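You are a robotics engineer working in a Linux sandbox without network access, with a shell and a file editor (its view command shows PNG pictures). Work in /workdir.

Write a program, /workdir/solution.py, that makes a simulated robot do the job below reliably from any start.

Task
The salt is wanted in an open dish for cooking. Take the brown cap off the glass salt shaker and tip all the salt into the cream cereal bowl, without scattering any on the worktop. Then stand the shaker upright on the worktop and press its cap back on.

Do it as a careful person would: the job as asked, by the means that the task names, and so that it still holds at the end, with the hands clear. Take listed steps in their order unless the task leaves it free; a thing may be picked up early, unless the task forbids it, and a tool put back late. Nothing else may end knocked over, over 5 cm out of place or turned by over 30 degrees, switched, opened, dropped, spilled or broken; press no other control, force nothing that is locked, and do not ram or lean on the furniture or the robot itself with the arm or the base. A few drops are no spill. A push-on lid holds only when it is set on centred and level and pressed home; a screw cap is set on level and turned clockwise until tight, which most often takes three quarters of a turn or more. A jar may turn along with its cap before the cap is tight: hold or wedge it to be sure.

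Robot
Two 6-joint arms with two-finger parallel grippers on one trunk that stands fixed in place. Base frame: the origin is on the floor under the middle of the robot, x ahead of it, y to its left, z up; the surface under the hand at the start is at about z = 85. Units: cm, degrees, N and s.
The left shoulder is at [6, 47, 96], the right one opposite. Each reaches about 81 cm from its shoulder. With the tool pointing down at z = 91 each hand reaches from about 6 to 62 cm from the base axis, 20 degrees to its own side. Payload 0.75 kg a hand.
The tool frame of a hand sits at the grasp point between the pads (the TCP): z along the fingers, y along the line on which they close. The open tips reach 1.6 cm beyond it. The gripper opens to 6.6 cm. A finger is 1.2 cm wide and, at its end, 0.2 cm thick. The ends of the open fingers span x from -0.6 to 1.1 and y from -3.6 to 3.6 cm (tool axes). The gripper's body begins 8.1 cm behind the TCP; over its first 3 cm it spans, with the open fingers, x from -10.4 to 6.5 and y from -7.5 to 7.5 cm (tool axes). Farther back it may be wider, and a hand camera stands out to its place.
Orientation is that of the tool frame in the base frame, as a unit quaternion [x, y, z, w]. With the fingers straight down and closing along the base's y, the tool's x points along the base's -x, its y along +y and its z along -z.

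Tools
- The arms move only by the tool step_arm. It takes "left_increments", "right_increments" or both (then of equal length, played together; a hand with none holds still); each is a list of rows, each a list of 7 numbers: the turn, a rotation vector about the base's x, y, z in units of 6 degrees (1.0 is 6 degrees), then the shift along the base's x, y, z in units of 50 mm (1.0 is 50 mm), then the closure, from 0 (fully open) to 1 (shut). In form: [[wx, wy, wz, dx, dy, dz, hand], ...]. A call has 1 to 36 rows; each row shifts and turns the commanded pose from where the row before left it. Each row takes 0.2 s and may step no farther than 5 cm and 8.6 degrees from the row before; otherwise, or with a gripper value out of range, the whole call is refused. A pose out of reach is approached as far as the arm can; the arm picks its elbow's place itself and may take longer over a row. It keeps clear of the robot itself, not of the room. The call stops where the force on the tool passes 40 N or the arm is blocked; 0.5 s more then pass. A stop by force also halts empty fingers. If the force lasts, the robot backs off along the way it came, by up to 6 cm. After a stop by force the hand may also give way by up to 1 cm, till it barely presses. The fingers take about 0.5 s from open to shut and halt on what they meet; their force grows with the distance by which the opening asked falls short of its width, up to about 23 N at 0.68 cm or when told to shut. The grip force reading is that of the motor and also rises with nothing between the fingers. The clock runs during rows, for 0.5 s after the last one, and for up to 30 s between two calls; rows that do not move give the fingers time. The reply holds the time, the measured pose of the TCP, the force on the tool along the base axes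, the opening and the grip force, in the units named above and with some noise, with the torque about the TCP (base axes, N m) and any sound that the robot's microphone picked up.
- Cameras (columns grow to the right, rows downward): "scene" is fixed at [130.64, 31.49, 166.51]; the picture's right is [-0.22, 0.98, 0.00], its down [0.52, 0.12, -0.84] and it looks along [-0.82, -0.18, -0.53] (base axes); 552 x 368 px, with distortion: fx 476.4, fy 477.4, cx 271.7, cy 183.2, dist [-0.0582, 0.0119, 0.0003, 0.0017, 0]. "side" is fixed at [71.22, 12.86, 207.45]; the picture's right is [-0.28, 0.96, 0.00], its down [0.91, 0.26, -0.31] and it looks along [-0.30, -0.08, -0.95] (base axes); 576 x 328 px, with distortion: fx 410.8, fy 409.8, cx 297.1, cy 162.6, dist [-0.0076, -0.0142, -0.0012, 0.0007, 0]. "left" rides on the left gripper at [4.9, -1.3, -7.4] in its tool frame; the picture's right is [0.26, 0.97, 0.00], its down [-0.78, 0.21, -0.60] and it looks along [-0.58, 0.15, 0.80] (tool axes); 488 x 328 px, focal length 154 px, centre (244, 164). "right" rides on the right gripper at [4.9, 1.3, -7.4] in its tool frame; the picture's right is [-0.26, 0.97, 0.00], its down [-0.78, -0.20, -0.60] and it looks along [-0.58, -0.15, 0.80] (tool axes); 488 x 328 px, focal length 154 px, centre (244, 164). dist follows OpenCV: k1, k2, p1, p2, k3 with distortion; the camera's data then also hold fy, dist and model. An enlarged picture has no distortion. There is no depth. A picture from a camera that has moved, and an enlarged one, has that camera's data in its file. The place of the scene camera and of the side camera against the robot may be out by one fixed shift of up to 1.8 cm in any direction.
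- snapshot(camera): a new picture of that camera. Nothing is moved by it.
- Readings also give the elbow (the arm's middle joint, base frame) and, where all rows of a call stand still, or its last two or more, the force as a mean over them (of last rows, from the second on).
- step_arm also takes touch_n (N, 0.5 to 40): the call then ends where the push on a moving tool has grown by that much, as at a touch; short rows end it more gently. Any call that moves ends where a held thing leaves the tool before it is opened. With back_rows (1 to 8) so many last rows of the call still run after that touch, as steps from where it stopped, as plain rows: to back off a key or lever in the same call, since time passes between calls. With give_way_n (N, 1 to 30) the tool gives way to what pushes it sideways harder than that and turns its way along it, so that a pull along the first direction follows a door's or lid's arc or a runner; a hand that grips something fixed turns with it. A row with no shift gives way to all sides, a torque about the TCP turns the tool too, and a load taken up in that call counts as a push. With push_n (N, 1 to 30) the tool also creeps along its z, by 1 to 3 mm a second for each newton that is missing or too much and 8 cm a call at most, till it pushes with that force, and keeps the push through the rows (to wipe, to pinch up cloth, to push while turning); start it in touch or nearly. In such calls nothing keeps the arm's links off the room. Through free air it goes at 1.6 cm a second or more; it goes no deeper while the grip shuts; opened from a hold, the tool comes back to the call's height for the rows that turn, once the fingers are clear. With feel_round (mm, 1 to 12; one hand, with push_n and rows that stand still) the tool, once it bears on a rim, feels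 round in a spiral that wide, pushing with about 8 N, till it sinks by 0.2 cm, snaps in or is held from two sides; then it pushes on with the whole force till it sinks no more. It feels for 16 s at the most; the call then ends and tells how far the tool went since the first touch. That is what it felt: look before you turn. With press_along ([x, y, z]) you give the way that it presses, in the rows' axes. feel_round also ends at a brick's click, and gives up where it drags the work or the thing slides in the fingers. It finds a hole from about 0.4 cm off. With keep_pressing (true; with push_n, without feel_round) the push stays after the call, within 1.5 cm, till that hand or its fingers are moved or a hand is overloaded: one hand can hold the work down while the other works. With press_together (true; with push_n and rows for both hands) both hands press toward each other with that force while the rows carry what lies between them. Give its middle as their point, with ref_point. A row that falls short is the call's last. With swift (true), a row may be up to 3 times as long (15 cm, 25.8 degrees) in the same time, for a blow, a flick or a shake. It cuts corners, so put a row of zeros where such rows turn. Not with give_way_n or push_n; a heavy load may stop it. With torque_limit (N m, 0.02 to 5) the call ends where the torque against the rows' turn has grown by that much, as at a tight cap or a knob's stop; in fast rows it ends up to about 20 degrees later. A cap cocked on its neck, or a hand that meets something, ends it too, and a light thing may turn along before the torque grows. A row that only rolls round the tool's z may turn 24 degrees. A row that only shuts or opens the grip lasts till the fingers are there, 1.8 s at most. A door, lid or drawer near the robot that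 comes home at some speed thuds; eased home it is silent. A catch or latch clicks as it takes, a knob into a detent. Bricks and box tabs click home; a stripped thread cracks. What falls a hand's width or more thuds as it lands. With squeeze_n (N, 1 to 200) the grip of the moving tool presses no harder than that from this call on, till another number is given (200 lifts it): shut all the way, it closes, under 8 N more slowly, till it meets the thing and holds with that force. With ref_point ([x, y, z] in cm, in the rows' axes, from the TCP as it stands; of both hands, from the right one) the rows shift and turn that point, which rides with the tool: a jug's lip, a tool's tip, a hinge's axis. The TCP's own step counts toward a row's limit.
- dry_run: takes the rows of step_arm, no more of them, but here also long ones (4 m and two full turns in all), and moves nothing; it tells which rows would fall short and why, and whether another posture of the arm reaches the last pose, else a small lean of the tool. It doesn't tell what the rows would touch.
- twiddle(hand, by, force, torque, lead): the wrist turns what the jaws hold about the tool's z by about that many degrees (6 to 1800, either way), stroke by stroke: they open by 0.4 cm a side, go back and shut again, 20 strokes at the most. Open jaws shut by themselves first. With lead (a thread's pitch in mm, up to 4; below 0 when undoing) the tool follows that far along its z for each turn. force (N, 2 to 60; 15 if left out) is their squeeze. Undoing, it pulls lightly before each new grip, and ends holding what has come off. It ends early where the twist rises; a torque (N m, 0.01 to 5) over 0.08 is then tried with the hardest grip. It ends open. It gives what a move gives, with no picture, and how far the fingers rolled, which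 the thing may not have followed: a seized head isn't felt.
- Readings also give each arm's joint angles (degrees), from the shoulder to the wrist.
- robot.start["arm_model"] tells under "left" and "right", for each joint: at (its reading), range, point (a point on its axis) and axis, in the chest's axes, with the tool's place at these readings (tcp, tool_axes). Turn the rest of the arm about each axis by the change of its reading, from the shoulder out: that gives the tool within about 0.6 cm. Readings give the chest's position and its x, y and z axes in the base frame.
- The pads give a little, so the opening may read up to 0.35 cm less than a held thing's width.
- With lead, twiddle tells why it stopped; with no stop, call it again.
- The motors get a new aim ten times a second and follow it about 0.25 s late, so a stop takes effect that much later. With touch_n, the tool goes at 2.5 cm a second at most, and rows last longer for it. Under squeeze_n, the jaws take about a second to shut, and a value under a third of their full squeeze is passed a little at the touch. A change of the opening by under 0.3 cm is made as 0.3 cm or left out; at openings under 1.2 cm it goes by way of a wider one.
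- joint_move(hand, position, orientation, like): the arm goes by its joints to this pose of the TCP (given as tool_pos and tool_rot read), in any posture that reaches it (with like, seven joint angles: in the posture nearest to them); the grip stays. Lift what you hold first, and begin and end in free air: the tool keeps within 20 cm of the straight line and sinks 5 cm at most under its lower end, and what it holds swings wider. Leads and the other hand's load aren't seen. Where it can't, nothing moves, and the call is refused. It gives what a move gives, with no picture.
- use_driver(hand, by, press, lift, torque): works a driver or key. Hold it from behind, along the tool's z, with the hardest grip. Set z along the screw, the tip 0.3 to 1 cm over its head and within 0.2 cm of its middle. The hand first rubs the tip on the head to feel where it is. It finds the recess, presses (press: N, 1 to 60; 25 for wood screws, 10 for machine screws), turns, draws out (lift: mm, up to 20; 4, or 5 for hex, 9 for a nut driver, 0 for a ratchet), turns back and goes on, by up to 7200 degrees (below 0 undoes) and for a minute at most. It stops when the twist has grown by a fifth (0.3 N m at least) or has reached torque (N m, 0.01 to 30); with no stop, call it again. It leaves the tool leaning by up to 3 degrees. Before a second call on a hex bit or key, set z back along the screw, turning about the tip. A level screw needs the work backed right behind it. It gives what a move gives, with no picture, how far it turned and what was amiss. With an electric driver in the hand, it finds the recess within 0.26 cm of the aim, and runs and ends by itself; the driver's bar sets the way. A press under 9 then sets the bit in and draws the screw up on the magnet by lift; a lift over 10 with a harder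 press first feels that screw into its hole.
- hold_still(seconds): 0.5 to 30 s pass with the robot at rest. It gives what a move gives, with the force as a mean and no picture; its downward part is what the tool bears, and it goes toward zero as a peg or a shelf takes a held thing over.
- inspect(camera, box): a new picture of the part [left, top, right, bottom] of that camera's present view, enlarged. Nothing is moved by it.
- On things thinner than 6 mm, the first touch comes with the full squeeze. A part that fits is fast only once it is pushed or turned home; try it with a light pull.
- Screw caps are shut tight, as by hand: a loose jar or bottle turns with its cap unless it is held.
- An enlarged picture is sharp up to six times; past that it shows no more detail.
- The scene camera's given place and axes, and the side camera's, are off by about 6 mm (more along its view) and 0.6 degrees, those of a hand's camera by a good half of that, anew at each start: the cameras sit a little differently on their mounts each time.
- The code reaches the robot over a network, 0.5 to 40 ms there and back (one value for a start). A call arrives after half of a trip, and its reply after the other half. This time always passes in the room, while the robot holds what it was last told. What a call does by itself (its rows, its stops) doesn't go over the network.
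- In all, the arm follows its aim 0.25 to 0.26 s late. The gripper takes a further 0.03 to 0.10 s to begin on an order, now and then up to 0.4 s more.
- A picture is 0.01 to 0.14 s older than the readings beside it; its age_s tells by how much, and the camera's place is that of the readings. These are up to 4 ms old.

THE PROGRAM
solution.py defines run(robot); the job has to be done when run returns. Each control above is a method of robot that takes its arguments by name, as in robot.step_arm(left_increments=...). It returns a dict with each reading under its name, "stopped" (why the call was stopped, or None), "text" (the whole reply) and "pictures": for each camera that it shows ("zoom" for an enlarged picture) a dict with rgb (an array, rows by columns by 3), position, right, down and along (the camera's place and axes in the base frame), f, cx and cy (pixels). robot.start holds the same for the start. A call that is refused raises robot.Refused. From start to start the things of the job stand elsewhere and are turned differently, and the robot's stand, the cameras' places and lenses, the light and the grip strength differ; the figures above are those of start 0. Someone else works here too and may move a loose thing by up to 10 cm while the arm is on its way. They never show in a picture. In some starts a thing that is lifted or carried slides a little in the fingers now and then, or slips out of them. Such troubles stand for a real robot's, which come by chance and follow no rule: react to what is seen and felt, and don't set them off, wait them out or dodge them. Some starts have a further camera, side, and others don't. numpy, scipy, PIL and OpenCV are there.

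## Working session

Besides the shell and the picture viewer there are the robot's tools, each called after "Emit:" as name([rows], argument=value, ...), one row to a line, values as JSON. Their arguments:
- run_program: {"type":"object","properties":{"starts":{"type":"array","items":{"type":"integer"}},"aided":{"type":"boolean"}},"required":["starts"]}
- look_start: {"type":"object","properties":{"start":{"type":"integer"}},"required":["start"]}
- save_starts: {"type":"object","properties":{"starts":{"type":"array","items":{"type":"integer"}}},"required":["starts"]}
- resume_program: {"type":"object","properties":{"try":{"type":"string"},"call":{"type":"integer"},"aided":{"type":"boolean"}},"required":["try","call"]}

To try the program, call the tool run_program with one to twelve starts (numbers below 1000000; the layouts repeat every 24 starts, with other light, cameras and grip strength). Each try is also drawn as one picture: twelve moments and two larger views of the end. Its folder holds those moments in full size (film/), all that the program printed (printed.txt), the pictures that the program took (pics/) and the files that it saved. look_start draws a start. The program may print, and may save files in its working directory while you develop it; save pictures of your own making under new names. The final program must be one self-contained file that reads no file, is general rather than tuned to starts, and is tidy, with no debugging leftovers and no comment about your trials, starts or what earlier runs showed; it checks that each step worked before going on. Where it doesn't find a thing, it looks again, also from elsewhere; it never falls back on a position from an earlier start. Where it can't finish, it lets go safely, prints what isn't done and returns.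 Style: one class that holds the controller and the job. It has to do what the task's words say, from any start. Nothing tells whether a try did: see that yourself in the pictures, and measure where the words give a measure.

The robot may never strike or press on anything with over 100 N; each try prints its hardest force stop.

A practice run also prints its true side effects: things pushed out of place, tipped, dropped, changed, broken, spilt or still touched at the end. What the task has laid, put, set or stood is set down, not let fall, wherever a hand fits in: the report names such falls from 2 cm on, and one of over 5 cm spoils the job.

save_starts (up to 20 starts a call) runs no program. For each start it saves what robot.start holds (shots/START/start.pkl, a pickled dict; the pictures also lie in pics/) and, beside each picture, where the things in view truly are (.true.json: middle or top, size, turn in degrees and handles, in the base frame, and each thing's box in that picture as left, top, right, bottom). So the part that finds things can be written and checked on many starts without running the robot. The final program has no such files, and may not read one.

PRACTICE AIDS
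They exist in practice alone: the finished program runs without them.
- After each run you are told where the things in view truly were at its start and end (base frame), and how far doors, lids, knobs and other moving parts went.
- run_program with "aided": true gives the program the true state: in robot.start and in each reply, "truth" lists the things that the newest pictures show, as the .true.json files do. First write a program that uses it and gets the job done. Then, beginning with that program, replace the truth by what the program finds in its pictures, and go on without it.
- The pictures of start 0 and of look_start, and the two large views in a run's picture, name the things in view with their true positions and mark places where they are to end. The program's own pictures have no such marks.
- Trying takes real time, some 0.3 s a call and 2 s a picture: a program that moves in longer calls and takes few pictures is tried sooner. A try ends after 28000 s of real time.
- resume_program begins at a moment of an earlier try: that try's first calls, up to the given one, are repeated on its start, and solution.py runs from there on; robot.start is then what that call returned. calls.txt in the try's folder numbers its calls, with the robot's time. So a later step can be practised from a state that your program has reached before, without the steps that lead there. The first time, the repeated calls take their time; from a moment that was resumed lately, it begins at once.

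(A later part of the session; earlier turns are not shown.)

```bash
cd /workdir/dev && ls && cat mkd.sh && cat head.py
```

```text
am17.py
body.py
ctx.sh
e1.py
e2.py
e3.py
e4.py
e5.py
e6.py
e7.py
e8.py
e9.py
exh.py
fing.pkl
fing.py
fits.py
fr.py
fr2.py
fr3.py
head.py
lay.pkl
lay.py
lib.py
lib2.py
m_scene_0.png
m_scene_1.png
m_side_0.png
m_side_1.png
main.py
main_v1.py
main_v2.py
mk.sh
mkd.sh
mke.sh
mont.py
o_0_left.png
o_0_right.png
o_10_right.png
o_11_left.png
o_11_right.png
o_12_right.png
o_13_left.png
o_13_right.png
o_14_right.png
o_15_left.png
o_15_right.png
o_15_side.png
o_16_right.png
o_17_right.png
o_18_right.png
o_19_left.png
o_19_right.png
o_1_right.png
o_1_side.png
o_20_left.png
o_20_right.png
o_22_right.png
o_23_right.png
o_24_left.png
o_24_right.png
o_24_side.png
o_25_right.png
o_26_right.png
o_27_right.png
o_28_left.png
o_28_right.png
o_29_left.png
o_2_right.png
o_30_left.png
o_30_right.png
o_31_left.png
o_31_right.png
o_32_left.png
o_32_right.png
o_33_left.png
o_33_right.png
o_35_left.png
o_35_right.png
o_35_side.png
o_36_right.png
o_37_right.png
o_38_right.png
o_39_left.png
o_39_right.png
o_39_side.png
o_3_right.png
o_4_right.png
o_5_left.png
o_5_right.png
o_6_left.png
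o_6_right.png
o_7_left.png
o_8_right.png
o_9_left.png
o_9_right.png
pio.py
plan0.py
prof.py
qs.py
scan.py
short.sh
survey.py
t.png
t1.py
t2.py
t3.py
t4.py
t5.py
t6.py
t7.py
t8.py
t9.py
tile.py
vis.py
wrap.py
#!/bin/bash
cd /workdir; cat dev/head.py dev/body.py > dev/main.py
(cat dev/main.py; echo "TRACED='park withdraw better_place carry_plan pour_yaw find_things sight_shaker close_in lower set_down move_shaker hold_shaker take_cap_off pour aim_at_bowl stand_shaker set_cap_on press_cap_home recover let_go keep_cap_aside retake_shaker'.split()"; [ -n "$1" ] && cat dev/$1.py; cat dev/wrap.py) > solution.py
"""Uncap the salt shaker, empty it into the cereal bowl, stand it up and press the cap back on.

The right hand holds the shaker by its neck and pours; the left hand works the cap. Things are
found by their outlines, and every grip and fit is guided by the camera of the hand that makes it.
Lengths are in cm, angles in degrees.
"""
import cv2
import numpy as np
from scipy.interpolate import PchipInterpolator
from scipy.ndimage import gaussian_filter, gaussian_filter1d
from scipy.spatial.transform import Rotation

UP = np.array([0.0, 0.0, 1.0])
TOP = 85.0
CAP_R, CAP_H, CAP_MID = 1.85, 3.6, 11.0
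MOUTH_R, MOUTH_INNER_R, MOUTH_H = 1.58, 1.39, 10.4
MOUTH_Z = MOUTH_H - CAP_MID
BOWL_R, BOWL_H = 7.4, 6.8
GLASS_R = PchipInterpolator([0.3, 1, 1.5, 2, 3, 4, 5, 6, 7, 8, 8.5, 9.2, MOUTH_H],
                            [2.68, 2.79, 2.82, 2.81, 2.68, 2.49, 2.19, 1.88, 1.65, 1.5, 1.5, 1.53, MOUTH_R])

# Grips on the standing shaker: height over the worktop, pitch of the tool, opening beforehand.
NECK_GRIP = (7.5, 12.0, 6.6)
CAP_GRIP = (12.2, 25.0, 5.0)
FULL_OPENING = 6.6
PARKED = {'left': np.array([28, 44, TOP + 32]), 'right': np.array([25, -26, TOP + 33])}
# Pouring: roll and pitch of the tool; the mouth's place ahead of, left of and above the bowl's foot.
POUR_ENTRY = [(0, 15, -4, -2, 20), (35, 15, -4, -2, 19), (65, 15, -4, -2, 17)]
POUR = [(85, 15, 0, -2.5, 14.3), (130, 15, 0, -2.2, 13.7), (150, 13, 0, -1.2, 14.3), (180, 6, 0, 0, 16.5)]
POUR_EXIT = [(130, 15, 0, -1, 16), (70, 15, 0, 0, 18), (0, 15, 0, 0, 20.5)]
# Hooking the cap over the mouth: its tilt, and its opening's place beside and above the mouth.
HOOK = [(24, 0.6, 0.35), (24, 0.6, 0.35), (24, -0.4, 0.25), (12, -0.55, -0.25), (2, -0.6, -0.8)]
# Base, shoulder and elbow: how they follow from a posture, what they do to it, and their play.
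BIG_JOINTS = np.array([[1, 0, 0, 0, 0, 0], [0, 1, 0, 0, 0, 0], [0, -1, 1, 0, 0, 0]]).T
JOINT_EFFECT = np.array([[1, 0, 0, 0, 0, 0], [0, 1, 1, 0, 0, 0], [0, 0, 1, 0, 0, 0]])
PLAY = np.array([0.15, 1.0, 0.36])
# The edges of a finger as its hand's camera sees them, in the tool frame with y from the pad's face.
FINGER_EDGES = np.array([[[-1.18, 0.18, -3], [0.21, -0.18, 1.07]], [[0.21, -0.18, 1.07], [1.07, -0.18, 1.07]],
                         [[1.07, 0.02, 1.07], [1.94, 1.64, -3]]])
# Balls (x, y, z, radius) in the tool frame that enclose a hand.
HULL = np.array([[0.3, side * y, z, r] for side in (1, -1)
                 for y, z, r in ((3.4, 0.5, 1), (4, -3, 1.7), (4.5, -6, 2.5), (5.3, -9.7, 2.8))]
                + [[0, 0, -9.7, 3], [4.2, 0, -8.5, 2.6], [-5, 0, -10.5, 3], [-9.5, 0, -10.5, 3.2],
                   [0, 0, -14, 3.8], [0, 0, -19, 3.8]])


# Geometry

def length(v):
    return np.linalg.norm(v, axis=-1)


def unit(v):
    return v / np.linalg.norm(v, axis=-1, keepdims=True)


def turn_matrix(vector):
    return Rotation.from_rotvec(vector, degrees=True).as_matrix()


def turn_vector(matrix):
    return Rotation.from_matrix(matrix).as_rotvec(degrees=True)


def angle(a, b):
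    return np.degrees(np.arctan2(length(np.cross(a, b)), a @ b))


def align(a, b):
    """The shortest turn that takes direction a to direction b."""
    normal = np.cross(a, b)
    return turn_matrix(normal / max(length(normal), 1e-9) * angle(a, b))


def euler(a, b, c):
    angles = np.stack(np.broadcast_arrays(a, b, c), -1)
    return Rotation.from_euler('ZYZ', angles.reshape(-1, 3), degrees=True).as_matrix().reshape(angles.shape + (3,))


def attitude(yaw, pitch, roll=0.0):
    """Tool axes for fingers that point along yaw and by pitch below level."""
    return euler(yaw, np.add(pitch, 90.0), roll)


def heading(yaw):
    return attitude(yaw, 0.0)[..., 2]


def on_top(place, height):
    """The point at this height over the worktop, straight above or below place."""
    return np.asarray(place) * [1, 1, 0] + (TOP + height) * UP


def level_grid(low, high, height, step):
    x, y = np.meshgrid(np.arange(low[0], high[0], step), np.arange(low[1], high[1], step), indexing='ij')
    return np.stack([x, y, np.full_like(x, TOP + height)], -1)


def bowl_clearance(centres, radii, bowl):
    """The least gap between a set of balls and the bowl."""
    beside = np.maximum(length((centres - bowl)[..., :2]) - BOWL_R, 0)
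    above = np.maximum(centres[..., 2] - TOP - BOWL_H, 0)
    return (np.hypot(beside, above) - radii).min(-1)


def hand_clearance(place, axes, bowl):
    return bowl_clearance(place[..., None, :] + HULL[:, :3] @ np.swapaxes(axes, -1, -2), HULL[:, 3], bowl)


# Outlines. Each takes the eye in the thing's frame (z along its axis, x toward the eye) and gives
# rows of (point, tangent, point inside), and which of these rows border on the brown cap.

def flank(height, radius, eye):
    cosine = (radius + np.gradient(radius, height) * (eye[2] - height)) / eye[0]
    sine = np.sqrt(np.clip(1 - cosine ** 2, 0, 1))
    sides = [np.c_[radius * cosine, side * radius * sine, height] for side in (1, -1)]
    return np.vstack([np.stack([x, np.gradient(x, axis=0), x * UP], 1)[np.abs(cosine) < 0.95] for x in sides])


def arc(height, radius, middle, half, count):
    a = middle + np.linspace(-half, half, count)
    points = np.c_[radius * np.cos(a), radius * np.sin(a), np.full(count, height)]
    return np.stack([points, np.cross(UP, points), 0 * points], 1)


def glass_flank(eye, up_to):
    height = np.arange(1, up_to, 0.25)
    return flank(height - CAP_MID, GLASS_R(height), eye)


def cap_shape(eye):
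    height = np.linspace(-1, 1, 16) * (CAP_H / 2 - 0.25)
    near = np.arccos(min(CAP_R / eye[0], 1))
    parts = [flank(height, np.full(16, CAP_R), eye)]
    for end in (CAP_H / 2, -CAP_H / 2):
        faces_eye = (eye[2] - end) * end > 0
        parts.append(arc(end, CAP_R, np.pi, np.pi - near - 0.25, 16) if faces_eye
                     else arc(end, CAP_R, 0, near - 0.25, 16))
    rows = np.vstack(parts)
    return rows, np.ones(len(rows), bool)


def capped_shape(eye):
    """The closed shaker, about the middle of its cap."""
    cap, _ = cap_shape(eye)
    rows = np.vstack([cap, glass_flank(eye, 8.9)])
    return rows, np.arange(len(rows)) < len(cap)


def open_shape(eye):
    """The open shaker, about the place for the middle of its cap."""
    rims = ([arc(MOUTH_Z, r, 0, 3.07, 44) for r in (MOUTH_R, MOUTH_INNER_R)] if eye[2] > MOUTH_Z
            else [arc(MOUTH_Z, MOUTH_R, 0, 1.2, 24)])
    rows = np.vstack(rims + [glass_flank(eye, MOUTH_H - 0.2)])
    return rows, np.zeros(len(rows), bool)


def rim_shape(eye):
    """The bowl's rim, about its middle."""
    return arc(0, BOWL_R, 0, 3.1, 80), np.zeros(80, bool)


# Pictures

def project(picture, points):
    offset = points - picture['position']
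    depth = np.maximum(offset @ picture['along'], 0.3)
    x, y = offset @ picture['right'] / depth, offset @ picture['down'] / depth
    if 'dist' in picture:
        k1, k2, p1, p2, _ = picture['dist']
        s = np.minimum(x * x + y * y, 1.5)
        k = 1 + k1 * s + k2 * s * s
        x, y = x * k + 2 * p1 * x * y + p2 * (s + 2 * x * x), y * k + p1 * (s + 2 * y * y) + 2 * p2 * x * y
    return np.stack([picture['cx'] + picture['f'] * x, picture['cy'] + picture.get('fy', picture['f']) * y], -1)


def pixels_per_cm(picture, point):
    return picture['f'] / max((point - picture['position']) @ picture['along'], 3.0)


def inside(picture, pixels, margin=2):
    size = np.array(picture['rgb'].shape[1::-1])
    return np.all((pixels >= margin) & (pixels < size - margin), -1)


def sample(image, pixels):
    table = pixels.astype(np.float32).reshape(-1, pixels.shape[-2], 2)
    values = cv2.remap(image, table, None, cv2.INTER_LINEAR, borderMode=cv2.BORDER_REPLICATE)
    return values.reshape(pixels.shape[:-1] + image.shape[2:])


def tones(picture, blur):
    """Redness, yellowness and brightness of each pixel, on a log scale."""
    red, green, blue = cv2.split(np.log(cv2.GaussianBlur(picture['rgb'], (0, 0), blur).astype(np.float32) + 4))
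    return np.dstack([red - green, green - blue, green])


def brownish(tone):
    red, yellow = tone[..., 0], tone[..., 1]
    return (np.clip((red + yellow - 0.1) / 0.25, 0, 1) * np.clip(red / 0.15, 0, 1)
            * np.exp(-0.5 * ((red - yellow - 0.03) / 0.15) ** 2))


def creamy(tone):
    return np.exp(-0.5 * (((tone[..., 0] - 0.07) / 0.2) ** 2 + ((tone[..., 1] - 0.22) / 0.3) ** 2))


def cap_likeness(picture, centre):
    """How much each pixel resembles the brownest colour round the supposed middle of the cap."""
    tone = tones(picture, 1.0)
    x, y = np.meshgrid(*[np.linspace(-1.3, 1.3, 11)] * 2)
    patch = sample(tone, project(picture, centre + np.outer(x, picture['right']) + np.outer(y, picture['down'])))
    own = np.median(patch[np.argsort(-brownish(patch))[:70]], 0)
    hue = own[:2] / max(length(own[:2]), 1e-6)
    off = tone - own
    spread = (off[..., :2] @ hue / 0.16) ** 2 + (off[..., :2] @ [hue[1], -hue[0]] / 0.08) ** 2 + (off[..., 2] / 0.8) ** 2
    return (np.exp(-0.5 * spread) * min(1.0, 2 * brownish(own))).astype(np.float32)


def view_frame(picture, centre, axis):
    side = unit(np.cross(axis, picture['position'] - centre + 1e-6))
    return np.column_stack([np.cross(side, axis), side, axis])


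def outline(picture, shape, centre, axis):
    """A shape's outline points, their pixels, the outward normals there, and which are the cap's."""
    frame = view_frame(picture, centre, axis)
    rows, on_cap = shape((picture['position'] - centre) @ frame)
    points, tangents, inner = np.moveaxis(rows @ frame.T, 1, 0)
    pixels = project(picture, centre + points)
    normals = unit((project(picture, centre + points + 0.01 * tangents) - pixels)[:, ::-1] * [1, -1] + 1e-12)
    normals[np.sum(normals * (pixels - project(picture, centre + inner)), 1) < 0] *= -1
    return centre + points, pixels, normals, on_cap


def scan(picture, shape, grid):
    """The places of a level grid where the upright shape best matches the picture, best first."""
    scale = pixels_per_cm(picture, grid.mean((0, 1)))
    blur = max(0.9, 0.2 * scale)
    red, green, blue = cv2.split(np.log(picture['rgb'].astype(np.float32) + 20))
    layers = np.dstack([(red + green + blue) / 3, 2 * (red - green), 2 * (green - blue)])
    du, dv = (blur * gaussian_filter(layers, (blur, blur, 0), order=order) for order in ((0, 1, 0), (1, 0, 0)))
    tensor = np.dstack([(du * du).sum(2), 2 * (du * dv).sum(2), (dv * dv).sum(2)])
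    colour = {capped_shape: brownish, rim_shape: creamy}.get(shape, lambda tone: 1 - brownish(tone))
    score = 0.3 + 0.7 * colour(sample(tones(picture, 1.6 * blur), project(picture, grid)))
    for i in range(0, grid.shape[0], 20):
        for j in range(0, grid.shape[1], 20):
            tile = grid[i:i + 20, j:j + 20]
            middle = tile.mean((0, 1))
            points, _, normals, _ = outline(picture, shape, middle, UP)
            pixels, (u, v) = project(picture, tile[:, :, None] + (points - middle)[::2]), normals[::2].T
            local = sample(tensor, pixels)
            across = np.abs((local * np.c_[u * u, u * v, v * v]).sum(-1))
            edge = np.maximum(np.sqrt(across) - 1.5 * np.sqrt(np.abs(local[..., 0] + local[..., 2] - across)), 0)
            score[i:i + 20, j:j + 20] *= (edge / (edge + 0.018) * inside(picture, pixels)).mean(-1)
    found = []
    for _ in range(3):
        best = np.unravel_index(score.argmax(), score.shape)
        found.append((score[best], grid[best]))
        score[length(grid - grid[best]) < 4] = 0
    return found


def edge_profiles(picture, likeness, shape, centre, axis, reach):
    """Edge strength across the outline at each of its points, and how each moves with the pose."""
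    points, pixels, normals, on_cap = outline(picture, shape, centre, axis)
    shown = inside(picture, pixels, 3)
    points, pixels, normals, on_cap = points[shown], pixels[shown], normals[shown], on_cap[shown]
    if len(points) < 12:
        return None
    scale = pixels_per_cm(picture, centre)
    half = int(reach * scale) + 8
    strips = (pixels[:, None, None] + np.arange(-half, half + 1)[:, None] * normals[:, None, None]
              + np.linspace(-3, 3, 5)[:, None, None] * (normals[:, ::-1] * [1, -1])[:, None, None])
    light = np.log(sample(picture['rgb'], strips).astype(np.float32) + 20)
    across = length(gaussian_filter1d(light.mean(1), 1.0, axis=1, order=1))
    along = length(gaussian_filter1d(light[:, 3:].mean(1) - light[:, :2].mean(1), 1.5, axis=1)) / 4.5
    edge = np.maximum(across - along, 0)
    strength = edge / (edge + 0.03)
    if on_cap.any():
        k, n = max(2, int(0.06 * scale)), 2 * half + 1
        brown = np.pad(sample(likeness, strips).mean(1), ((0, 0), (4 * k, 4 * k)), 'edge')
        within, beyond = np.maximum(brown[:, 3 * k:3 * k + n], 0.8 * brown[:, k:k + n]), brown[:, 5 * k:5 * k + n]
        border = 2 * edge / (edge + 0.06) * np.sqrt(within) * (1 - 0.7 * beyond) + 0.3 * np.maximum(within - beyond, 0)
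        strength[on_cap] = border[on_cap]
    moves = list(np.eye(3)) + [np.radians(np.cross(e, points - centre)) for e in np.eye(3)]
    jacobian = np.stack([np.sum(normals * (project(picture, points + 0.01 * m) - pixels), 1) / 0.01 for m in moves], 1)
    return strength * inside(picture, strips[:, 2], 1), jacobian, on_cap


def fit(picture, shape, centre, axis, doubt):
    """Centre, axis and quality of the best pose near the given one; doubt is (across, deep, tilt)."""
    random = np.random.default_rng(0)
    likeness = cap_likeness(picture, centre)
    sight = unit(centre - picture['position'])
    deep = np.outer(sight, sight)
    basis = np.zeros((6, 5))
    basis[:3, :3] = doubt[0] * (np.eye(3) - deep) + doubt[1] * deep
    basis[3:, 3:] = doubt[2] * view_frame(picture, centre, axis)[:, :2]
    weights = np.linspace(2, 0.05, 60) ** 2
    weights /= weights.sum()
    state, covariance = np.zeros(5), np.eye(5)
    for stage in range(5):
        pose = centre + basis[:3] @ state, turn_matrix(basis[3:] @ state) @ axis
        spread = basis @ np.linalg.cholesky(covariance)
        reach = 3 * np.linalg.norm((np.eye(3) - deep) @ spread[:3], 2) + 0.3 * np.linalg.norm(spread[3:], 2) + 0.1
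        profiles = edge_profiles(picture, likeness, shape, *pose, min(reach, 4))
        if profiles is None:
            return centre, axis, 0.0
        strength, jacobian, on_cap = profiles
        half, rows = strength.shape[1] // 2, np.arange(len(strength))
        if stage == 4:
            met = strength[:, half - 1:half + 2].max(1) / np.where(on_cap, 2, 1)
            return *pose, met.mean()
        gain, origin = jacobian @ basis, state
        for _ in range(4):
            root = np.linalg.cholesky(covariance)
            soft = gaussian_filter1d(strength, max(0.6, np.median(length(gain @ root)) / 5), axis=1)
            soft *= strength.max(1).mean() / max(soft.max(1).mean(), 1e-6)
            trials = np.vstack([state, state + random.standard_normal((1500, 5)) @ root.T])
            share, index = np.modf(np.clip((trials - origin) @ gain.T + half, 0, 2 * half - 1e-3))
            index = index.astype(int)
            score = (soft[rows, index] * (1 - share) + soft[rows, index + 1] * share).sum(1) - 0.5 * (trials ** 2).sum(1)
            best = trials[np.argsort(-score)[:len(weights)]]
            state = weights @ best
            covariance = ((best - state).T * weights) @ (best - state) + 0.15 * covariance + 1e-7 * np.eye(5)
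        if stage < 2:
            covariance = 2 * covariance


def mount_error(picture, place, axes, opening):
    """How far the open fingers are seen from their known place (tool frame), and the match's quality."""
    random = np.random.default_rng(0)
    edges = FINGER_EDGES + [0, opening / 2, 0]
    first, last = np.vstack([edges, edges[:, ::-1] * [1, -1, 1]]).transpose(1, 0, 2)[:, :, None] @ axes.T
    points = place + first + (last - first) * np.linspace(0.08, 0.92, 13)[:, None]
    normals = unit((project(picture, place + last) - project(picture, place + first))[..., ::-1] * [1, -1])
    error = np.zeros(3)
    for spread, blur in ((0.6, 3), (0.3, 2), (0.15, 1.2), (0.07, 1), (0.03, 1)):
        light = np.log(cv2.GaussianBlur(picture['rgb'].astype(np.float32).mean(2), (0, 0), blur) + 10)
        trials = error + spread * random.standard_normal((600, 3))
        pixels = project(picture, points + (trials @ axes.T)[:, None, None])
        contrast = sample(light, pixels + blur * normals) - sample(light, pixels - blur * normals)
        score = (contrast / (np.abs(contrast) + 0.5)).mean((1, 2))
        error = trials[np.argsort(-score)[:10]].mean(0)
    return error, score.max()
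```

```bash
cd /workdir/dev && cat body.py
```

```text
class SaltJob:
    """Controls the two arms and does the job. A step that goes wrong raises RuntimeError."""

    def __init__(self, robot):
        self.robot = robot
        self.reading = robot.start
        self.fixed = [name for name in ('side', 'scene') if name in robot.start['pictures']]
        self.shoulder, self.links = {}, {}
        for hand, model in robot.start['arm_model'].items():
            joints = np.array([model['point'][i] for i in (1, 3, 5)] + [model['tcp']])
            self.shoulder[hand] = joints[0] + robot.start['chest position']
            self.links[hand] = length(np.diff(joints, axis=0))
        self.closure = {'left': 0.0, 'right': 0.0}
        self.lead = {'left': np.zeros(3), 'right': np.zeros(3)}
        self.sounds = []
        self.mount = {}  # the error in each hand camera's given place
        self.shaker = self.bowl = self.free_area = None
        self.offset = {'left': np.zeros(3), 'right': np.zeros(3)}  # what a camera sees less the common place
        self.plumb = {'left': UP, 'right': UP}  # the standing shaker's axis, as each hand sees it
        self.held = {}  # centre and axis, in the tool frame, of what each hand holds
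        self.yaw = {}
        self.cap = 'on'  # then 'off', 'loose' on the neck, and 'home'
        self.emptied = False
        self.setbacks = 0

    # Readings and motion

    def pose(self, hand):
        return np.array(self.reading[hand + '_tool_pos']), Rotation.from_quat(self.reading[hand + '_tool_rot']).as_matrix()

    def holds(self, hand):
        return self.closure[hand] == 1 and self.reading[hand + '_gripper_width'] > 2.3

    def note(self, reply):
        self.reading = reply
        self.sounds += [line for line in reply['text'].splitlines() if line.startswith('heard')]
        if reply['stopped']:
            raise RuntimeError(reply['stopped'])

    def heard(self, word):
        return any(word in sound for sound in self.sounds)

    def follow(self, hand, poses, pace=2.5):
        """Go from each pose to the next in a straight line, by pace cm or twice as many degrees a row.

        The three big joints stick, so the command leads each by its play in the way that it moves."""
        path = poses[:1]
        for (start, before), (end, after) in zip(poses, poses[1:]):
            turn = turn_vector(after @ before.T)
            count = max(1, int(np.ceil(max(length(end - start), length(turn) / 2) / pace)))
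            path += [(start + (end - start) * s, turn_matrix(turn * s) @ before) for s in np.arange(1, count + 1) / count]
        postures = np.array([self.posture(hand, *pose) for pose in path])
        steps = np.diff(postures @ BIG_JOINTS, axis=0)
        lead, aims = self.lead[hand], [self.pose_in(hand, postures[0])]
        for posture, step in zip(postures[1:], steps):
            lead = np.clip(lead + 8 * step, -PLAY, PLAY)
            aims.append(self.pose_in(hand, posture + (lead - self.lead[hand]) @ JOINT_EFFECT))
        rows = []
        for (start, before), (end, after) in zip(aims, aims[1:]):
            shift, turn = end - start, turn_vector(after @ before.T)
            count = max(1, int(np.ceil(max(length(shift) / 4.8, length(turn) / 8.4))))
            rows += [[*(turn / count / 6).tolist(), *(shift / count / 5).tolist(), self.closure[hand]]] * count
        for first in range(0, len(rows), 36):
            self.note(self.robot.step_arm(**{hand + '_increments': rows[first:first + 36]}))
        missed = (self.posture(hand, *self.pose(hand)) - postures[-1]) @ BIG_JOINTS
        self.lead[hand] = np.clip(lead + np.sign(steps[-1].round(3)) * np.abs(missed), -PLAY, PLAY)

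    def shift(self, hand, by, pace=2.0):
        place, axes = self.pose(hand)
        self.follow(hand, [(place, axes), (place + by, axes)], pace)

    def go(self, hand, place, axes, pace=2.0, within=0.15):
        """Go straight to a pose, and make up for the sag and friction of the joints."""
        misses = []
        for _ in range(3):
            self.follow(hand, [self.pose(hand), (place, axes)], pace)
            now, now_axes = self.pose(hand)
            misses.append(place - now)
            if length(misses[-1]) < within and length(turn_vector(axes @ now_axes.T)) < 6 * within:
                break
            if len(misses) > 1 and length(misses[-1]) > 1.2 and length(misses[-1] - misses[-2]) < 0.4:
                self.shift(hand, -np.sum(misses, 0))
                raise RuntimeError(f'the {hand} hand is held up')

    def swing(self, hand, place, axes):
        """Go to a pose in free air by even joint motion, which keeps the wrist off its dead point."""
        start, end = self.posture(hand, *self.pose(hand)), self.posture(hand, place, axes)
        steps = np.linspace(0, 1, int(np.abs(end - start).max() / 3.5) + 2)
        self.follow(hand, [self.pose_in(hand, start + (end - start) * s) for s in steps], 4.0)
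        self.go(hand, place, axes, within=0.8)

    def wrist_move(self, hand, point, own_axis, goal, axis, pace):
        """Bring a point of the tool frame to goal, and an axis of it as near as may be to axis.

        Only the wrist and the base joint move, since they follow far more finely than the rest."""
        place, axes = self.pose(hand)
        tool = self.links[hand][2]
        wrist, lever = place - tool * axes[:, 2], point + tool * UP
        way = unit(np.cross(UP, wrist - self.shoulder[hand]))
        for _ in range(3):
            line = unit(goal - wrist)
            wrist = wrist + way * (length(goal - wrist) - length(lever)) * (way @ line) / max((way @ line) ** 2, 0.1)
        line = unit(goal - wrist)
        after = align(axes @ lever, line) @ axes
        after = align(np.cross(line, after @ own_axis), np.cross(line, axis)) @ after
        self.follow(hand, [(place, axes), (wrist + tool * after[:, 2], after)], pace)

    def set_fingers(self, hand, opening):
        self.closure[hand] = 1 - opening / FULL_OPENING
        self.follow(hand, [self.pose(hand)] * 6)

    def park(self, hand):
        if length(self.pose(hand)[0] - PARKED[hand]) > 6:
            self.swing(hand, PARKED[hand], attitude(0, 90))

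    def withdraw(self, hand):
        """Open the fingers and draw the hand back and up from the shaker."""
        self.set_fingers(hand, 6.0)
        place, axes = self.pose(hand)
        back = -unit(axes[:, 2] * [1, 1, 0])
        rise = max(TOP + 21 - place[2], 0)
        self.follow(hand, [(place, axes), (place + 4 * back + 0.2 * rise * UP, axes), (place + 9 * back + rise * UP, axes)], 2.0)

    # Arm geometry

    def posture(self, hand, place, axes):
        """Azimuth, slopes of upper arm and forearm, and the wrist's roll, bend and roll for a pose."""
        upper, fore, tool = self.links[hand]
        wrist = place - tool * axes[..., 2] - self.shoulder[hand]
        reach = length(wrist)
        azimuth = np.degrees(np.arctan2(wrist[..., 1], wrist[..., 0]))
        slope = np.degrees(np.arcsin(wrist[..., 2] / reach))
        rise, fall = (np.degrees(np.arccos(np.clip((reach ** 2 + a * a - b * b) / (2 * reach * a), -1, 1)))
                      for a, b in ((upper, fore), (fore, upper)))
        local = np.swapaxes(attitude(azimuth, fall - slope), -1, -2) @ axes
        roll, bend, twist = np.degrees([np.arctan2(local[..., 1, 2], local[..., 0, 2]),
                                        np.arccos(np.clip(local[..., 2, 2], -1, 1)),
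                                        np.arctan2(local[..., 2, 1], -local[..., 2, 0])])
        return np.array([azimuth, slope + rise, slope - fall, roll, bend, twist])

    def pose_in(self, hand, posture):
        upper, fore = attitude(posture[0], -posture[1:3])
        axes = fore @ euler(*posture[3:])
        return self.shoulder[hand] + self.links[hand] @ [upper[:, 2], fore[:, 2], axes[:, 2]], axes

    def slack(self, hand, place, axes, side):
        """Room to the arm's limits, about in cm, with the wrist bent to one side (1 left, -1 right)."""
        _, _, _, roll, bend, twist = self.posture(hand, place, axes)
        reach = length(place - self.links[hand][2] * axes[..., 2] - self.shoulder[hand])
        sideways = side * np.degrees(np.arcsin(np.sin(np.radians(roll)) * np.sin(np.radians(bend))))
        return np.min([self.links[hand][:2].sum() - 2.5 - reach, reach - 18, (sideways - 6) / 3,
                       (118 - bend) / 3, (170 - np.abs(roll)) / 5, (170 - np.abs(twist)) / 5], 0)

    # Planning

    @staticmethod
    def look_pose(place, yaw):
        return on_top(place, 19) - 8 * heading(yaw), attitude(yaw, 40)

    def grip_room(self, hand, places, yaws, grip, side):
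        """Room for this grip and the way to it, for each place of the shaker (rows) and yaw (columns)."""
        height, pitch, _ = grip
        places = places[:, None]
        poses = [(on_top(places, height + up) - back * heading(yaws), attitude(yaws, pitch)) for back, up in ((0.3, 0), (4, 2))]
        poses.append(self.look_pose(places, yaws))
        return np.min([np.minimum(self.slack(hand, *pose, side), hand_clearance(*pose, self.bowl) - 0.5) for pose in poses], 0)

    def two_hand_room(self, places):
        """For each place: the room for both hands at once, and the yaws of the right and left one."""
        yaws = np.arange(-30.0, 75, 3)
        right = self.grip_room('right', places, yaws, NECK_GRIP, -1)
        left = self.grip_room('left', places, yaws - 110, CAP_GRIP, -1)
        apart = (yaws[:, None] - (yaws - 110) - 118) / 4
        room = np.minimum(np.minimum(right[:, :, None], left[:, None]), apart).reshape(len(places), -1)
        i, j = np.divmod(room.argmax(1), len(yaws))
        return room.max(1), yaws[i], yaws[j] - 110

    def better_place(self, enough):
        """A place where both hands have more room at the shaker, or None if it stands well enough."""
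        here = self.two_hand_room(self.shaker[None])[0][0]
        places = level_grid(*self.free_area, CAP_MID, 2.0).reshape(-1, 3)
        places = places[length((places - self.bowl)[:, :2]) > BOWL_R + 7]
        room = self.two_hand_room(places)[0]
        best = np.argmax(np.minimum(room, 4) - 0.03 * length(places - self.shaker))
        return places[best] if here < min(enough, room[best] - 1) else None

    def choose_yaws(self, least=-1):
        room, self.yaw['right'], self.yaw['left'] = (column[0] for column in self.two_hand_room(self.shaker[None]))
        if room < least:
            raise RuntimeError('there is no room for both hands at the shaker')

    def carry_plan(self, goal):
        """The hand to carry the shaker to goal, and its yaws at both ends."""
        plans = []
        for hand in self.shoulder:
            toward = self.shaker - self.shoulder[hand]
            yaws = np.degrees(np.arctan2(toward[1], toward[0])) + np.arange(-54.0, 55, 3)
            for side in (1, -1):
                room = np.minimum(self.grip_room(hand, np.array([self.shaker, goal]), yaws, NECK_GRIP, side), 6)
                room = np.minimum(room[0][:, None], room[1]) - 0.01 * np.abs(yaws[:, None] - yaws)
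                i, j = np.unravel_index(room.argmax(), room.shape)
                plans.append((room[i, j], hand, yaws[i], yaws[j]))
        room, *plan = max(plans)
        if room < -1.5:
            raise RuntimeError('neither hand has room to take the shaker')
        return plan

    def pour_poses(self, rim, yaw, stages):
        """Tool poses that put the held shaker through these stages over the bowl with this rim."""
        centre, axis = self.held['right']
        level = align(axis, UP @ attitude(0, NECK_GRIP[1]))
        poses = []
        for roll, pitch, ahead, left, height in stages:
            axes = attitude(yaw, pitch, -roll) @ level
            aim = rim + ahead * heading(yaw) + left * heading(yaw + 90) + (height - BOWL_H) * UP
            poses.append((aim - axes @ (centre + MOUTH_Z * axis), axes))
        return poses

    def pour_yaw(self, rim):
        def merit(yaw):
            room = min(self.slack('right', *pose, -1) for pose in self.pour_poses(rim, yaw, POUR_ENTRY + POUR))
            return min(room, 4) - abs(yaw) / 25
        return max(np.arange(-45.0, 46, 5), key=merit)

    # Seeing

    def shaker_shape(self):
        return open_shape if self.cap == 'off' else capped_shape

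    def calibrate(self, hand):
        if hand not in self.mount:
            error, quality = mount_error(self.snapshot(hand), *self.pose(hand), self.reading[hand + '_gripper_width'])
            if quality > 0.38:
                self.mount[hand] = error

    def corrected(self, camera, picture):
        if camera not in self.mount:
            return picture
        return dict(picture, position=picture['position'] - self.pose(camera)[1] @ self.mount[camera])

    def snapshot(self, camera):
        return self.corrected(camera, self.robot.snapshot(camera=camera)['pictures'][camera])

    def close_up(self, camera, view, points, margin):
        """An enlarged picture of these points, which the camera's whole picture view shows."""
        size = np.array(view['rgb'].shape[1::-1])
        pixels = project(view, np.array(points))
        extent = np.ptp(pixels, axis=0) + 2 * margin * pixels_per_cm(view, np.mean(points, 0))
        box = size * np.clip((extent / size).max(), 1 / 6, 1)
        corner = np.clip((pixels.min(0) + pixels.max(0) - box) / 2, 0, size - box)
        box = [int(round(edge)) for edge in (*corner, *(corner + box))]
        return self.corrected(camera, self.robot.inspect(camera=camera, box=box)['pictures']['zoom'])

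    def measure(self, camera, view, shape, centre, axis, doubt, span=(2, -7)):
        """Centre, axis and quality of a shape that is about here, from a close-up of that span of it."""
        picture = self.close_up(camera, view, [centre + s * axis for s in span], 1.8 + doubt[0])
        return fit(picture, shape, centre, axis, doubt)

    def sightings(self, camera, view, low, high):
        """Merit, centre and axis of what may be the standing shaker in this area."""
        doubt = (0.3, 0.3, 1.5) if camera in self.fixed else (0.4, 1.5, 4)
        shape, found = self.shaker_shape(), []
        places = scan(view, shape, level_grid(low, high, CAP_MID, 0.3))
        for score, place in places:
            if score > max(0.2, 0.65 * places[0][0]) and max(found, default=[0], key=lambda f: f[0])[0] < 0.25:
                centre, axis, quality = self.measure(camera, view, shape, place, UP, doubt, (2, -10))
                found.append((score * quality * np.clip(quality / 0.5, 0, 1), centre, axis))
        return found

    def survey(self, cameras, with_shaker=True):
        """Look for the bowl and the shaker, note their places, and tell whether they were seen."""
        low, high = (24, -48), (80, 38)
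        rims, votes = [], []
        for camera in cameras:
            view = self.snapshot(camera)
            score, rim = scan(view, rim_shape, level_grid(low, high, BOWL_H, 0.35))[0]
            if score > 0.5:
                if camera not in self.offset and not (rims and length(rim - rims[0]) > 6):
< truncated lines 279-301 >
...f self.shaker is None or self.bowl is None:
                self.swing(hand, np.array([32.0, y, TOP + 30]), attitude(-np.sign(self.shoulder[hand][1]) * 20, 80))
                self.survey([hand])
                self.park(hand)
        if self.shaker is None or self.bowl is None:
            raise RuntimeError('the shaker or the bowl is nowhere to be seen')
        if self.free_area is None:
            (x, y, _), (bowl_x, bowl_y, _) = self.shaker, self.bowl
            self.free_area = (min(x, bowl_x, 42), bowl_y + 4), (max(x, bowl_x, 56), max(y, bowl_y + 22) + 1)

    def held_pose(self, hand):
        place, axes = self.pose(hand)
        centre, axis = self.held[hand]
        return place + axes @ centre, axes @ axis

    def note_held(self, hand, centre, axis):
        place, axes = self.pose(hand)
        self.held[hand] = (centre - place) @ axes, axis @ axes

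    def check_held(self, hand, view=None):
        """See how the thing lies in the fingers, since it may have slid."""
        if not self.holds(hand):
            raise RuntimeError(f'the {hand} hand has lost its hold')
        view = view or self.snapshot(hand)
        shape, span = (cap_shape, (2, -2)) if (hand, self.cap) == ('left', 'off') else (self.shaker_shape(), (1, -8.5))
        best = (None, None, 0.0)
        for doubt in ((0.3, 0.3, 4), (0.9, 0.7, 12)):
            best = max(best, self.measure(hand, view, shape, *self.held_pose(hand), doubt, span), key=lambda f: f[2])
            if best[2] > 0.55:
                break
        if best[2] < 0.42:
            raise RuntimeError(f'the {hand} camera does not show what the hand holds')
        self.note_held(hand, *best[:2])

    # Taking and setting down

    def sight_shaker(self, hand, yaw):
        """Bring the hand up to the standing shaker; its centre and axis as this hand sees them."""
        expected = self.shaker + self.offset[hand]
        self.swing(hand, *self.look_pose(expected, yaw))
        found = self.sightings(hand, self.snapshot(hand), expected - 13, expected + 13)
        merit, centre, axis = max(found, key=lambda f: f[0], default=(0, None, None))
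        if merit < 0.1:
            raise RuntimeError(f'the {hand} camera does not show the shaker')
        if self.cap == 'on' and not self.holds('right'):
            before = np.array([self.shaker, self.bowl])
            self.survey(self.fixed)
            if length(np.array([self.shaker, self.bowl]) - before).max() > 3 or length(centre - expected) > 7:
                raise RuntimeError('the shaker or the bowl has been moved')
        elif self.cap != 'on' and length((centre - expected)[:2]) > 3.5:
            self.shaker = on_top(centre - self.offset[hand], CAP_MID)
            self.choose_yaws(-5)
        return centre, axis

    def track(self, hand, centre, axis, doubt, view=None, span=(2, -7)):
        """The standing shaker's centre and axis as this hand sees them now."""
        centre, seen_axis, quality = self.measure(hand, view or self.snapshot(hand), self.shaker_shape(), centre, axis, doubt, span)
        if quality < 0.45:
            raise RuntimeError('the shaker is no longer where it was seen')
        return centre, unit(axis + seen_axis)

    def close_in(self, hand, yaw, grip, centre, axis, stations=((5.5, 3), (3, 0.5))):
        """Bring the fingers round the shaker under the hand camera's guidance, and grip it."""
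        height, pitch, opening = grip
        self.set_fingers(hand, opening)
        for back, up in stations + ((0.4, 0),) * 3:
            lean = align(UP, axis)
            place = centre + (height + up - CAP_MID) * axis - back * lean @ heading(yaw)
            if length(place - self.pose(hand)[0]) < 0.22:
                break
            self.go(hand, place, lean @ attitude(yaw, pitch), 1.5, 0.18 + 0.1 * up)
            centre, axis = self.track(hand, centre, axis, (0.6, 0.7, 3) if back > 5 else (0.35, 0.4, 2))
        self.set_fingers(hand, 0)
        if not self.holds(hand):
            raise RuntimeError(f'the {hand} hand has closed on nothing')
        self.note_held(hand, centre, axis)
        self.offset[hand], self.plumb[hand] = centre - self.shaker, axis

    def take_hold(self, hand, yaw, grip):
        self.close_in(hand, yaw, grip, *self.sight_shaker(hand, yaw))

    def lower(self, hand, way, limit):
        """Go on along way in short steps till the hand is held up, and ease off."""
        gone = [self.pose(hand)[0] @ way]
        while len(gone) < 4 or gone[-1] - gone[-3] > 0.3:
            if gone[-1] - gone[0] > limit:
                raise RuntimeError('what the hand holds has not met the worktop')
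            self.shift(hand, 0.6 * way, 0.3)
            gone.append(self.pose(hand)[0] @ way)
        self.shift(hand, -0.8 * way)

    def set_down(self, hand, centre, axis, yaw):
        """Stand the held shaker up with this centre and axis, and take the hand away."""
        for over in (max(self.held_pose(hand)[0][2] - centre[2], 3), 3, 1.2):
            point, own_axis = self.held[hand]
            axes = align(attitude(yaw, NECK_GRIP[1]) @ own_axis, axis) @ attitude(yaw, NECK_GRIP[1])
            self.go(hand, centre + over * axis - axes @ point, axes, 2.0, 0.3 * min(over, 3))
            self.check_held(hand)
        self.lower(hand, -axis, 4)
        self.withdraw(hand)

    # The steps of the job

    def move_shaker(self, goal):
        hand, yaw, end_yaw = self.carry_plan(goal)
        self.take_hold(hand, yaw, NECK_GRIP)
        along = np.linspace(0, 1, 12)
        path, yaws = self.shaker + np.outer(along, goal - self.shaker), yaw + along * (end_yaw - yaw)
        gap = min(hand_clearance(on_top(path, NECK_GRIP[0] + 2), attitude(yaws, NECK_GRIP[1]), self.bowl).min(),
                  bowl_clearance(on_top(path, 3), 2.8, self.bowl))
        place, axes = self.pose(hand)
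        self.go(hand, place + (3.5 if gap > 1 else 10) * UP, axes, 1.5, 0.6)
        self.check_held(hand)
        self.set_down(hand, goal + self.offset[hand], turn_matrix((end_yaw - yaw) * UP) @ self.plumb[hand], end_yaw)

    def hold_shaker(self):
        """Grip the shaker's neck at a place where the other hand can get at the cap."""
        self.find_things()
        goal = self.better_place(1.8)
        if goal is not None:
            self.move_shaker(goal)
            self.find_things()
        self.choose_yaws()
        self.take_hold('right', self.yaw['right'], NECK_GRIP)

    def take_cap_off(self):
        hand = 'left'
        self.take_hold(hand, self.yaw[hand], CAP_GRIP)
        start, axes = self.pose(hand)
        self.go(hand, start + 5.5 * self.plumb[hand], axes, 0.5, 0.8)
        self.cap = 'off'
        self.check_held(hand)
        self.keep_cap_aside()
        self.check_held('right')

    def keep_cap_aside(self):
        hand = 'left'
        place, axes = self.pose(hand)
        rise = max((self.shaker + self.offset[hand])[2] + 6 - place[2], 0) * UP
        aside = self.shaker + self.offset[hand] - max(11, self.bowl[1] + 30 - self.shaker[1]) * heading(self.yaw[hand])
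        if rise[2] > 1:
            self.go(hand, place + rise, axes, 0.8, 0.8)
        self.go(hand, aside + 6.5 * UP, attitude(self.yaw[hand], CAP_GRIP[1]), within=0.8)

    def retake_shaker(self):
        """Grip the open shaker again after it has slipped or been put down."""
        centre, axis = self.sight_shaker('right', self.yaw['right'])
        self.close_in('right', self.yaw['right'], NECK_GRIP, centre, axis)

    def aim_at_bowl(self):
        """Bring the shaker on its side over the bowl; the rim as the hand sees it, and the hand's yaw."""
        hand, stages = 'right', POUR_ENTRY
        if not self.survey(self.fixed, with_shaker=False):
            raise RuntimeError('the bowl is nowhere to be seen')
        for _ in range(3):
            bowl, expected = self.bowl, self.bowl + self.offset[hand]
            yaw = self.pour_yaw(expected)
            poses = self.pour_poses(expected, yaw, stages)
            self.follow(hand, [self.pose(hand)] + poses, 2.5)
            self.go(hand, *poses[-1], within=0.5)
            view = self.snapshot(hand)
            self.check_held(hand, view)
            rim, _, quality = fit(view, rim_shape, expected, UP, (1.5, 1.2, 3))
            if quality > 0.42:
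                self.go(hand, *self.pour_poses(rim, yaw, POUR)[0], within=0.4)
            self.survey(self.fixed, with_shaker=False)
            if quality > 0.42 and length(self.bowl - bowl) < 2.5:
                return rim, yaw
            stages = POUR_ENTRY[-1:]
        raise RuntimeError('the bowl is not under the hand')

    def pour(self):
        hand = 'right'
        place, axes = self.pose(hand)
        self.go(hand, place + 9.5 * UP, axes, 1.5, 0.8)
        self.check_held(hand)
        rim, yaw = self.aim_at_bowl()
        try:
            self.check_held(hand)
            self.follow(hand, [self.pose(hand)] + self.pour_poses(rim, yaw, POUR), 1.7)
            for _ in range(3):
                self.note(self.robot.hold_still(seconds=2.5))
                self.check_held(hand)
                self.emptied = angle(self.held_pose(hand)[1], UP) > 151
                if self.emptied:
                    return
                self.go(hand, *self.pour_poses(rim, yaw, POUR)[-1], 1.5, 0.5)
            raise RuntimeError('the shaker has not been tipped far enough to empty it')
        finally:
            tilt = angle(self.held_pose(hand)[1], UP)
            self.follow(hand, [self.pose(hand)] + self.pour_poses(rim, yaw, [s for s in POUR_EXIT if s[0] <= tilt]), 3.5)

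    def stand_shaker(self):
        hand = 'right'
        self.check_held(hand)
        self.survey(self.fixed, with_shaker=False)
        goal = self.better_place(0)
        if goal is not None:
            self.shaker = goal
            self.choose_yaws()
        self.set_down(hand, self.shaker + self.offset[hand], self.plumb[hand], self.yaw[hand])
        self.park(hand)

    def set_cap_on(self):
        """Hook the tilted cap over the mouth and right it, which centres cap and shaker on each other."""
        hand = 'left'
        centre, axis = self.sight_shaker(hand, self.yaw[hand])
        axis = unit(axis + self.plumb[hand])
        side = unit(np.cross(axis, heading(self.yaw[hand]))) * (-1) ** self.setbacks
        self.check_held(hand)

        def aim(tilt, beside, above):
            cap, own_axis = self.held[hand]
            return (cap - CAP_H / 2 * own_axis, own_axis, centre + (MOUTH_Z + above) * axis + beside * side,
                    turn_matrix(tilt * np.cross(axis, side)) @ axis)

        def hover(tilt, above):
            point, own_axis, goal, cap_axis = aim(tilt, 0.3, above)
            usual = align(UP, axis) @ attitude(self.yaw[hand], CAP_GRIP[1])
            axes = align(axis, cap_axis) @ align(usual @ own_axis, axis) @ usual
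            self.go(hand, goal - axes @ point, axes, within=0.3)

        for tilt, above, doubt in ((0, 3.5, (0.9, 0.9, 2)), (HOOK[0][0], 1.7, (0.5, 0.5, 1.5))):
            hover(tilt, above)
            view = self.snapshot(hand)
            self.check_held(hand, view)
            centre, axis = self.track(hand, centre, axis, doubt, view, (0, -3))
        hover(HOOK[0][0], 0.8)
        for stage in HOOK:
            self.wrist_move(hand, *aim(*stage), 0.7)
        cap, own_axis = self.held_pose(hand)
        if (cap - CAP_H / 2 * own_axis - centre) @ axis - MOUTH_Z > -0.5:
            raise RuntimeError('the cap has caught on the rim')
        self.set_fingers(hand, CAP_GRIP[2])
        self.cap = 'loose'
        self.offset[hand], self.plumb[hand] = centre + HOOK[-1][1] * side - self.shaker, axis

    def press_cap_home(self):
        hand = 'left'
        centre = self.shaker + self.offset[hand]
        if length(self.pose(hand)[0] - centre) < 4:
            self.close_in(hand, self.yaw[hand], CAP_GRIP, *self.track(hand, centre, self.plumb[hand], (0.5, 0.5, 2)), ())
        else:
            self.take_hold(hand, self.yaw[hand], CAP_GRIP)
        (start, axes), (centre, axis) = self.pose(hand), self.held_pose(hand)
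        self.sounds.clear()
        pushed = sunk = 0.0
        while not self.heard('snap') and sunk < 0.9 and pushed - sunk < 6:
            self.follow(hand, [self.pose(hand), (start - (sunk + 0.5) * axis, axes)], 0.3)
            pushed, sunk = pushed + 0.5, (start - self.pose(hand)[0]) @ axis
        self.shift(hand, 0.7 * (pushed - sunk) * axis, 0.6)
        if not self.heard('snap'):
            self.go(hand, start, axes, 0.5)
            self.set_fingers(hand, CAP_GRIP[2])
            raise RuntimeError('the cap has not snapped home')
        self.set_fingers(hand, 6.0)
        self.track(hand, centre, axis, (0.4, 0.4, 2))
        self.cap = 'home'
        self.let_go(hand)

    def let_go(self, hand):
        """Put what the hand holds down on the worktop, and park the hand."""
        if self.holds(hand):
            place, axes = self.pose(hand)
            centre, axis = self.held_pose(hand)
            if length((centre - self.bowl)[:2]) < BOWL_R + 5 or angle(axis, UP) > 20:
                upright = align(axis, UP) @ axes
                high = on_top(place, 18)
                self.follow(hand, [(place, axes), (high, upright), (on_top(self.shaker + self.offset[hand], 18), upright)])
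            self.lower(hand, -UP, 16)
        if self.pose(hand)[0][2] < TOP + 25:
            self.withdraw(hand)
        self.park(hand)

    def recover(self):
        """Clear the hands, so that the step that went wrong can begin again."""
        if self.cap == 'off' and self.holds('left'):
            self.keep_cap_aside()
        else:
            self.let_go('left')
        self.let_go('right')

    def next_step(self):
        if self.cap == 'on':
            self.hold_shaker()
            self.take_cap_off()
        elif not self.emptied:
            if not self.holds('right'):
                self.retake_shaker()
            self.pour()
        elif self.holds('right'):
            self.stand_shaker()
        elif self.cap == 'off':
            self.set_cap_on()
        else:
            self.press_cap_home()

    def attempt(self, action):
        try:
            action()
        except (RuntimeError, self.robot.Refused) as trouble:
            self.setbacks += 1
            print('Setback:', trouble)
            return False
        return True

    def run(self):
        clear = True
        while self.cap != 'home' and self.setbacks < 12:
            clear = self.attempt(self.next_step if clear else self.recover)
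        for hand in ('left', 'right'):
            self.attempt(lambda: self.let_go(hand)) or self.attempt(lambda: self.let_go(hand))
        if not self.emptied:
            print('Not done: the salt is not in the bowl.')
        if self.cap in ('off', 'loose'):
            print('Not done: the cap is not pressed back on the shaker.')


def run(robot):
    SaltJob(robot).run()
```

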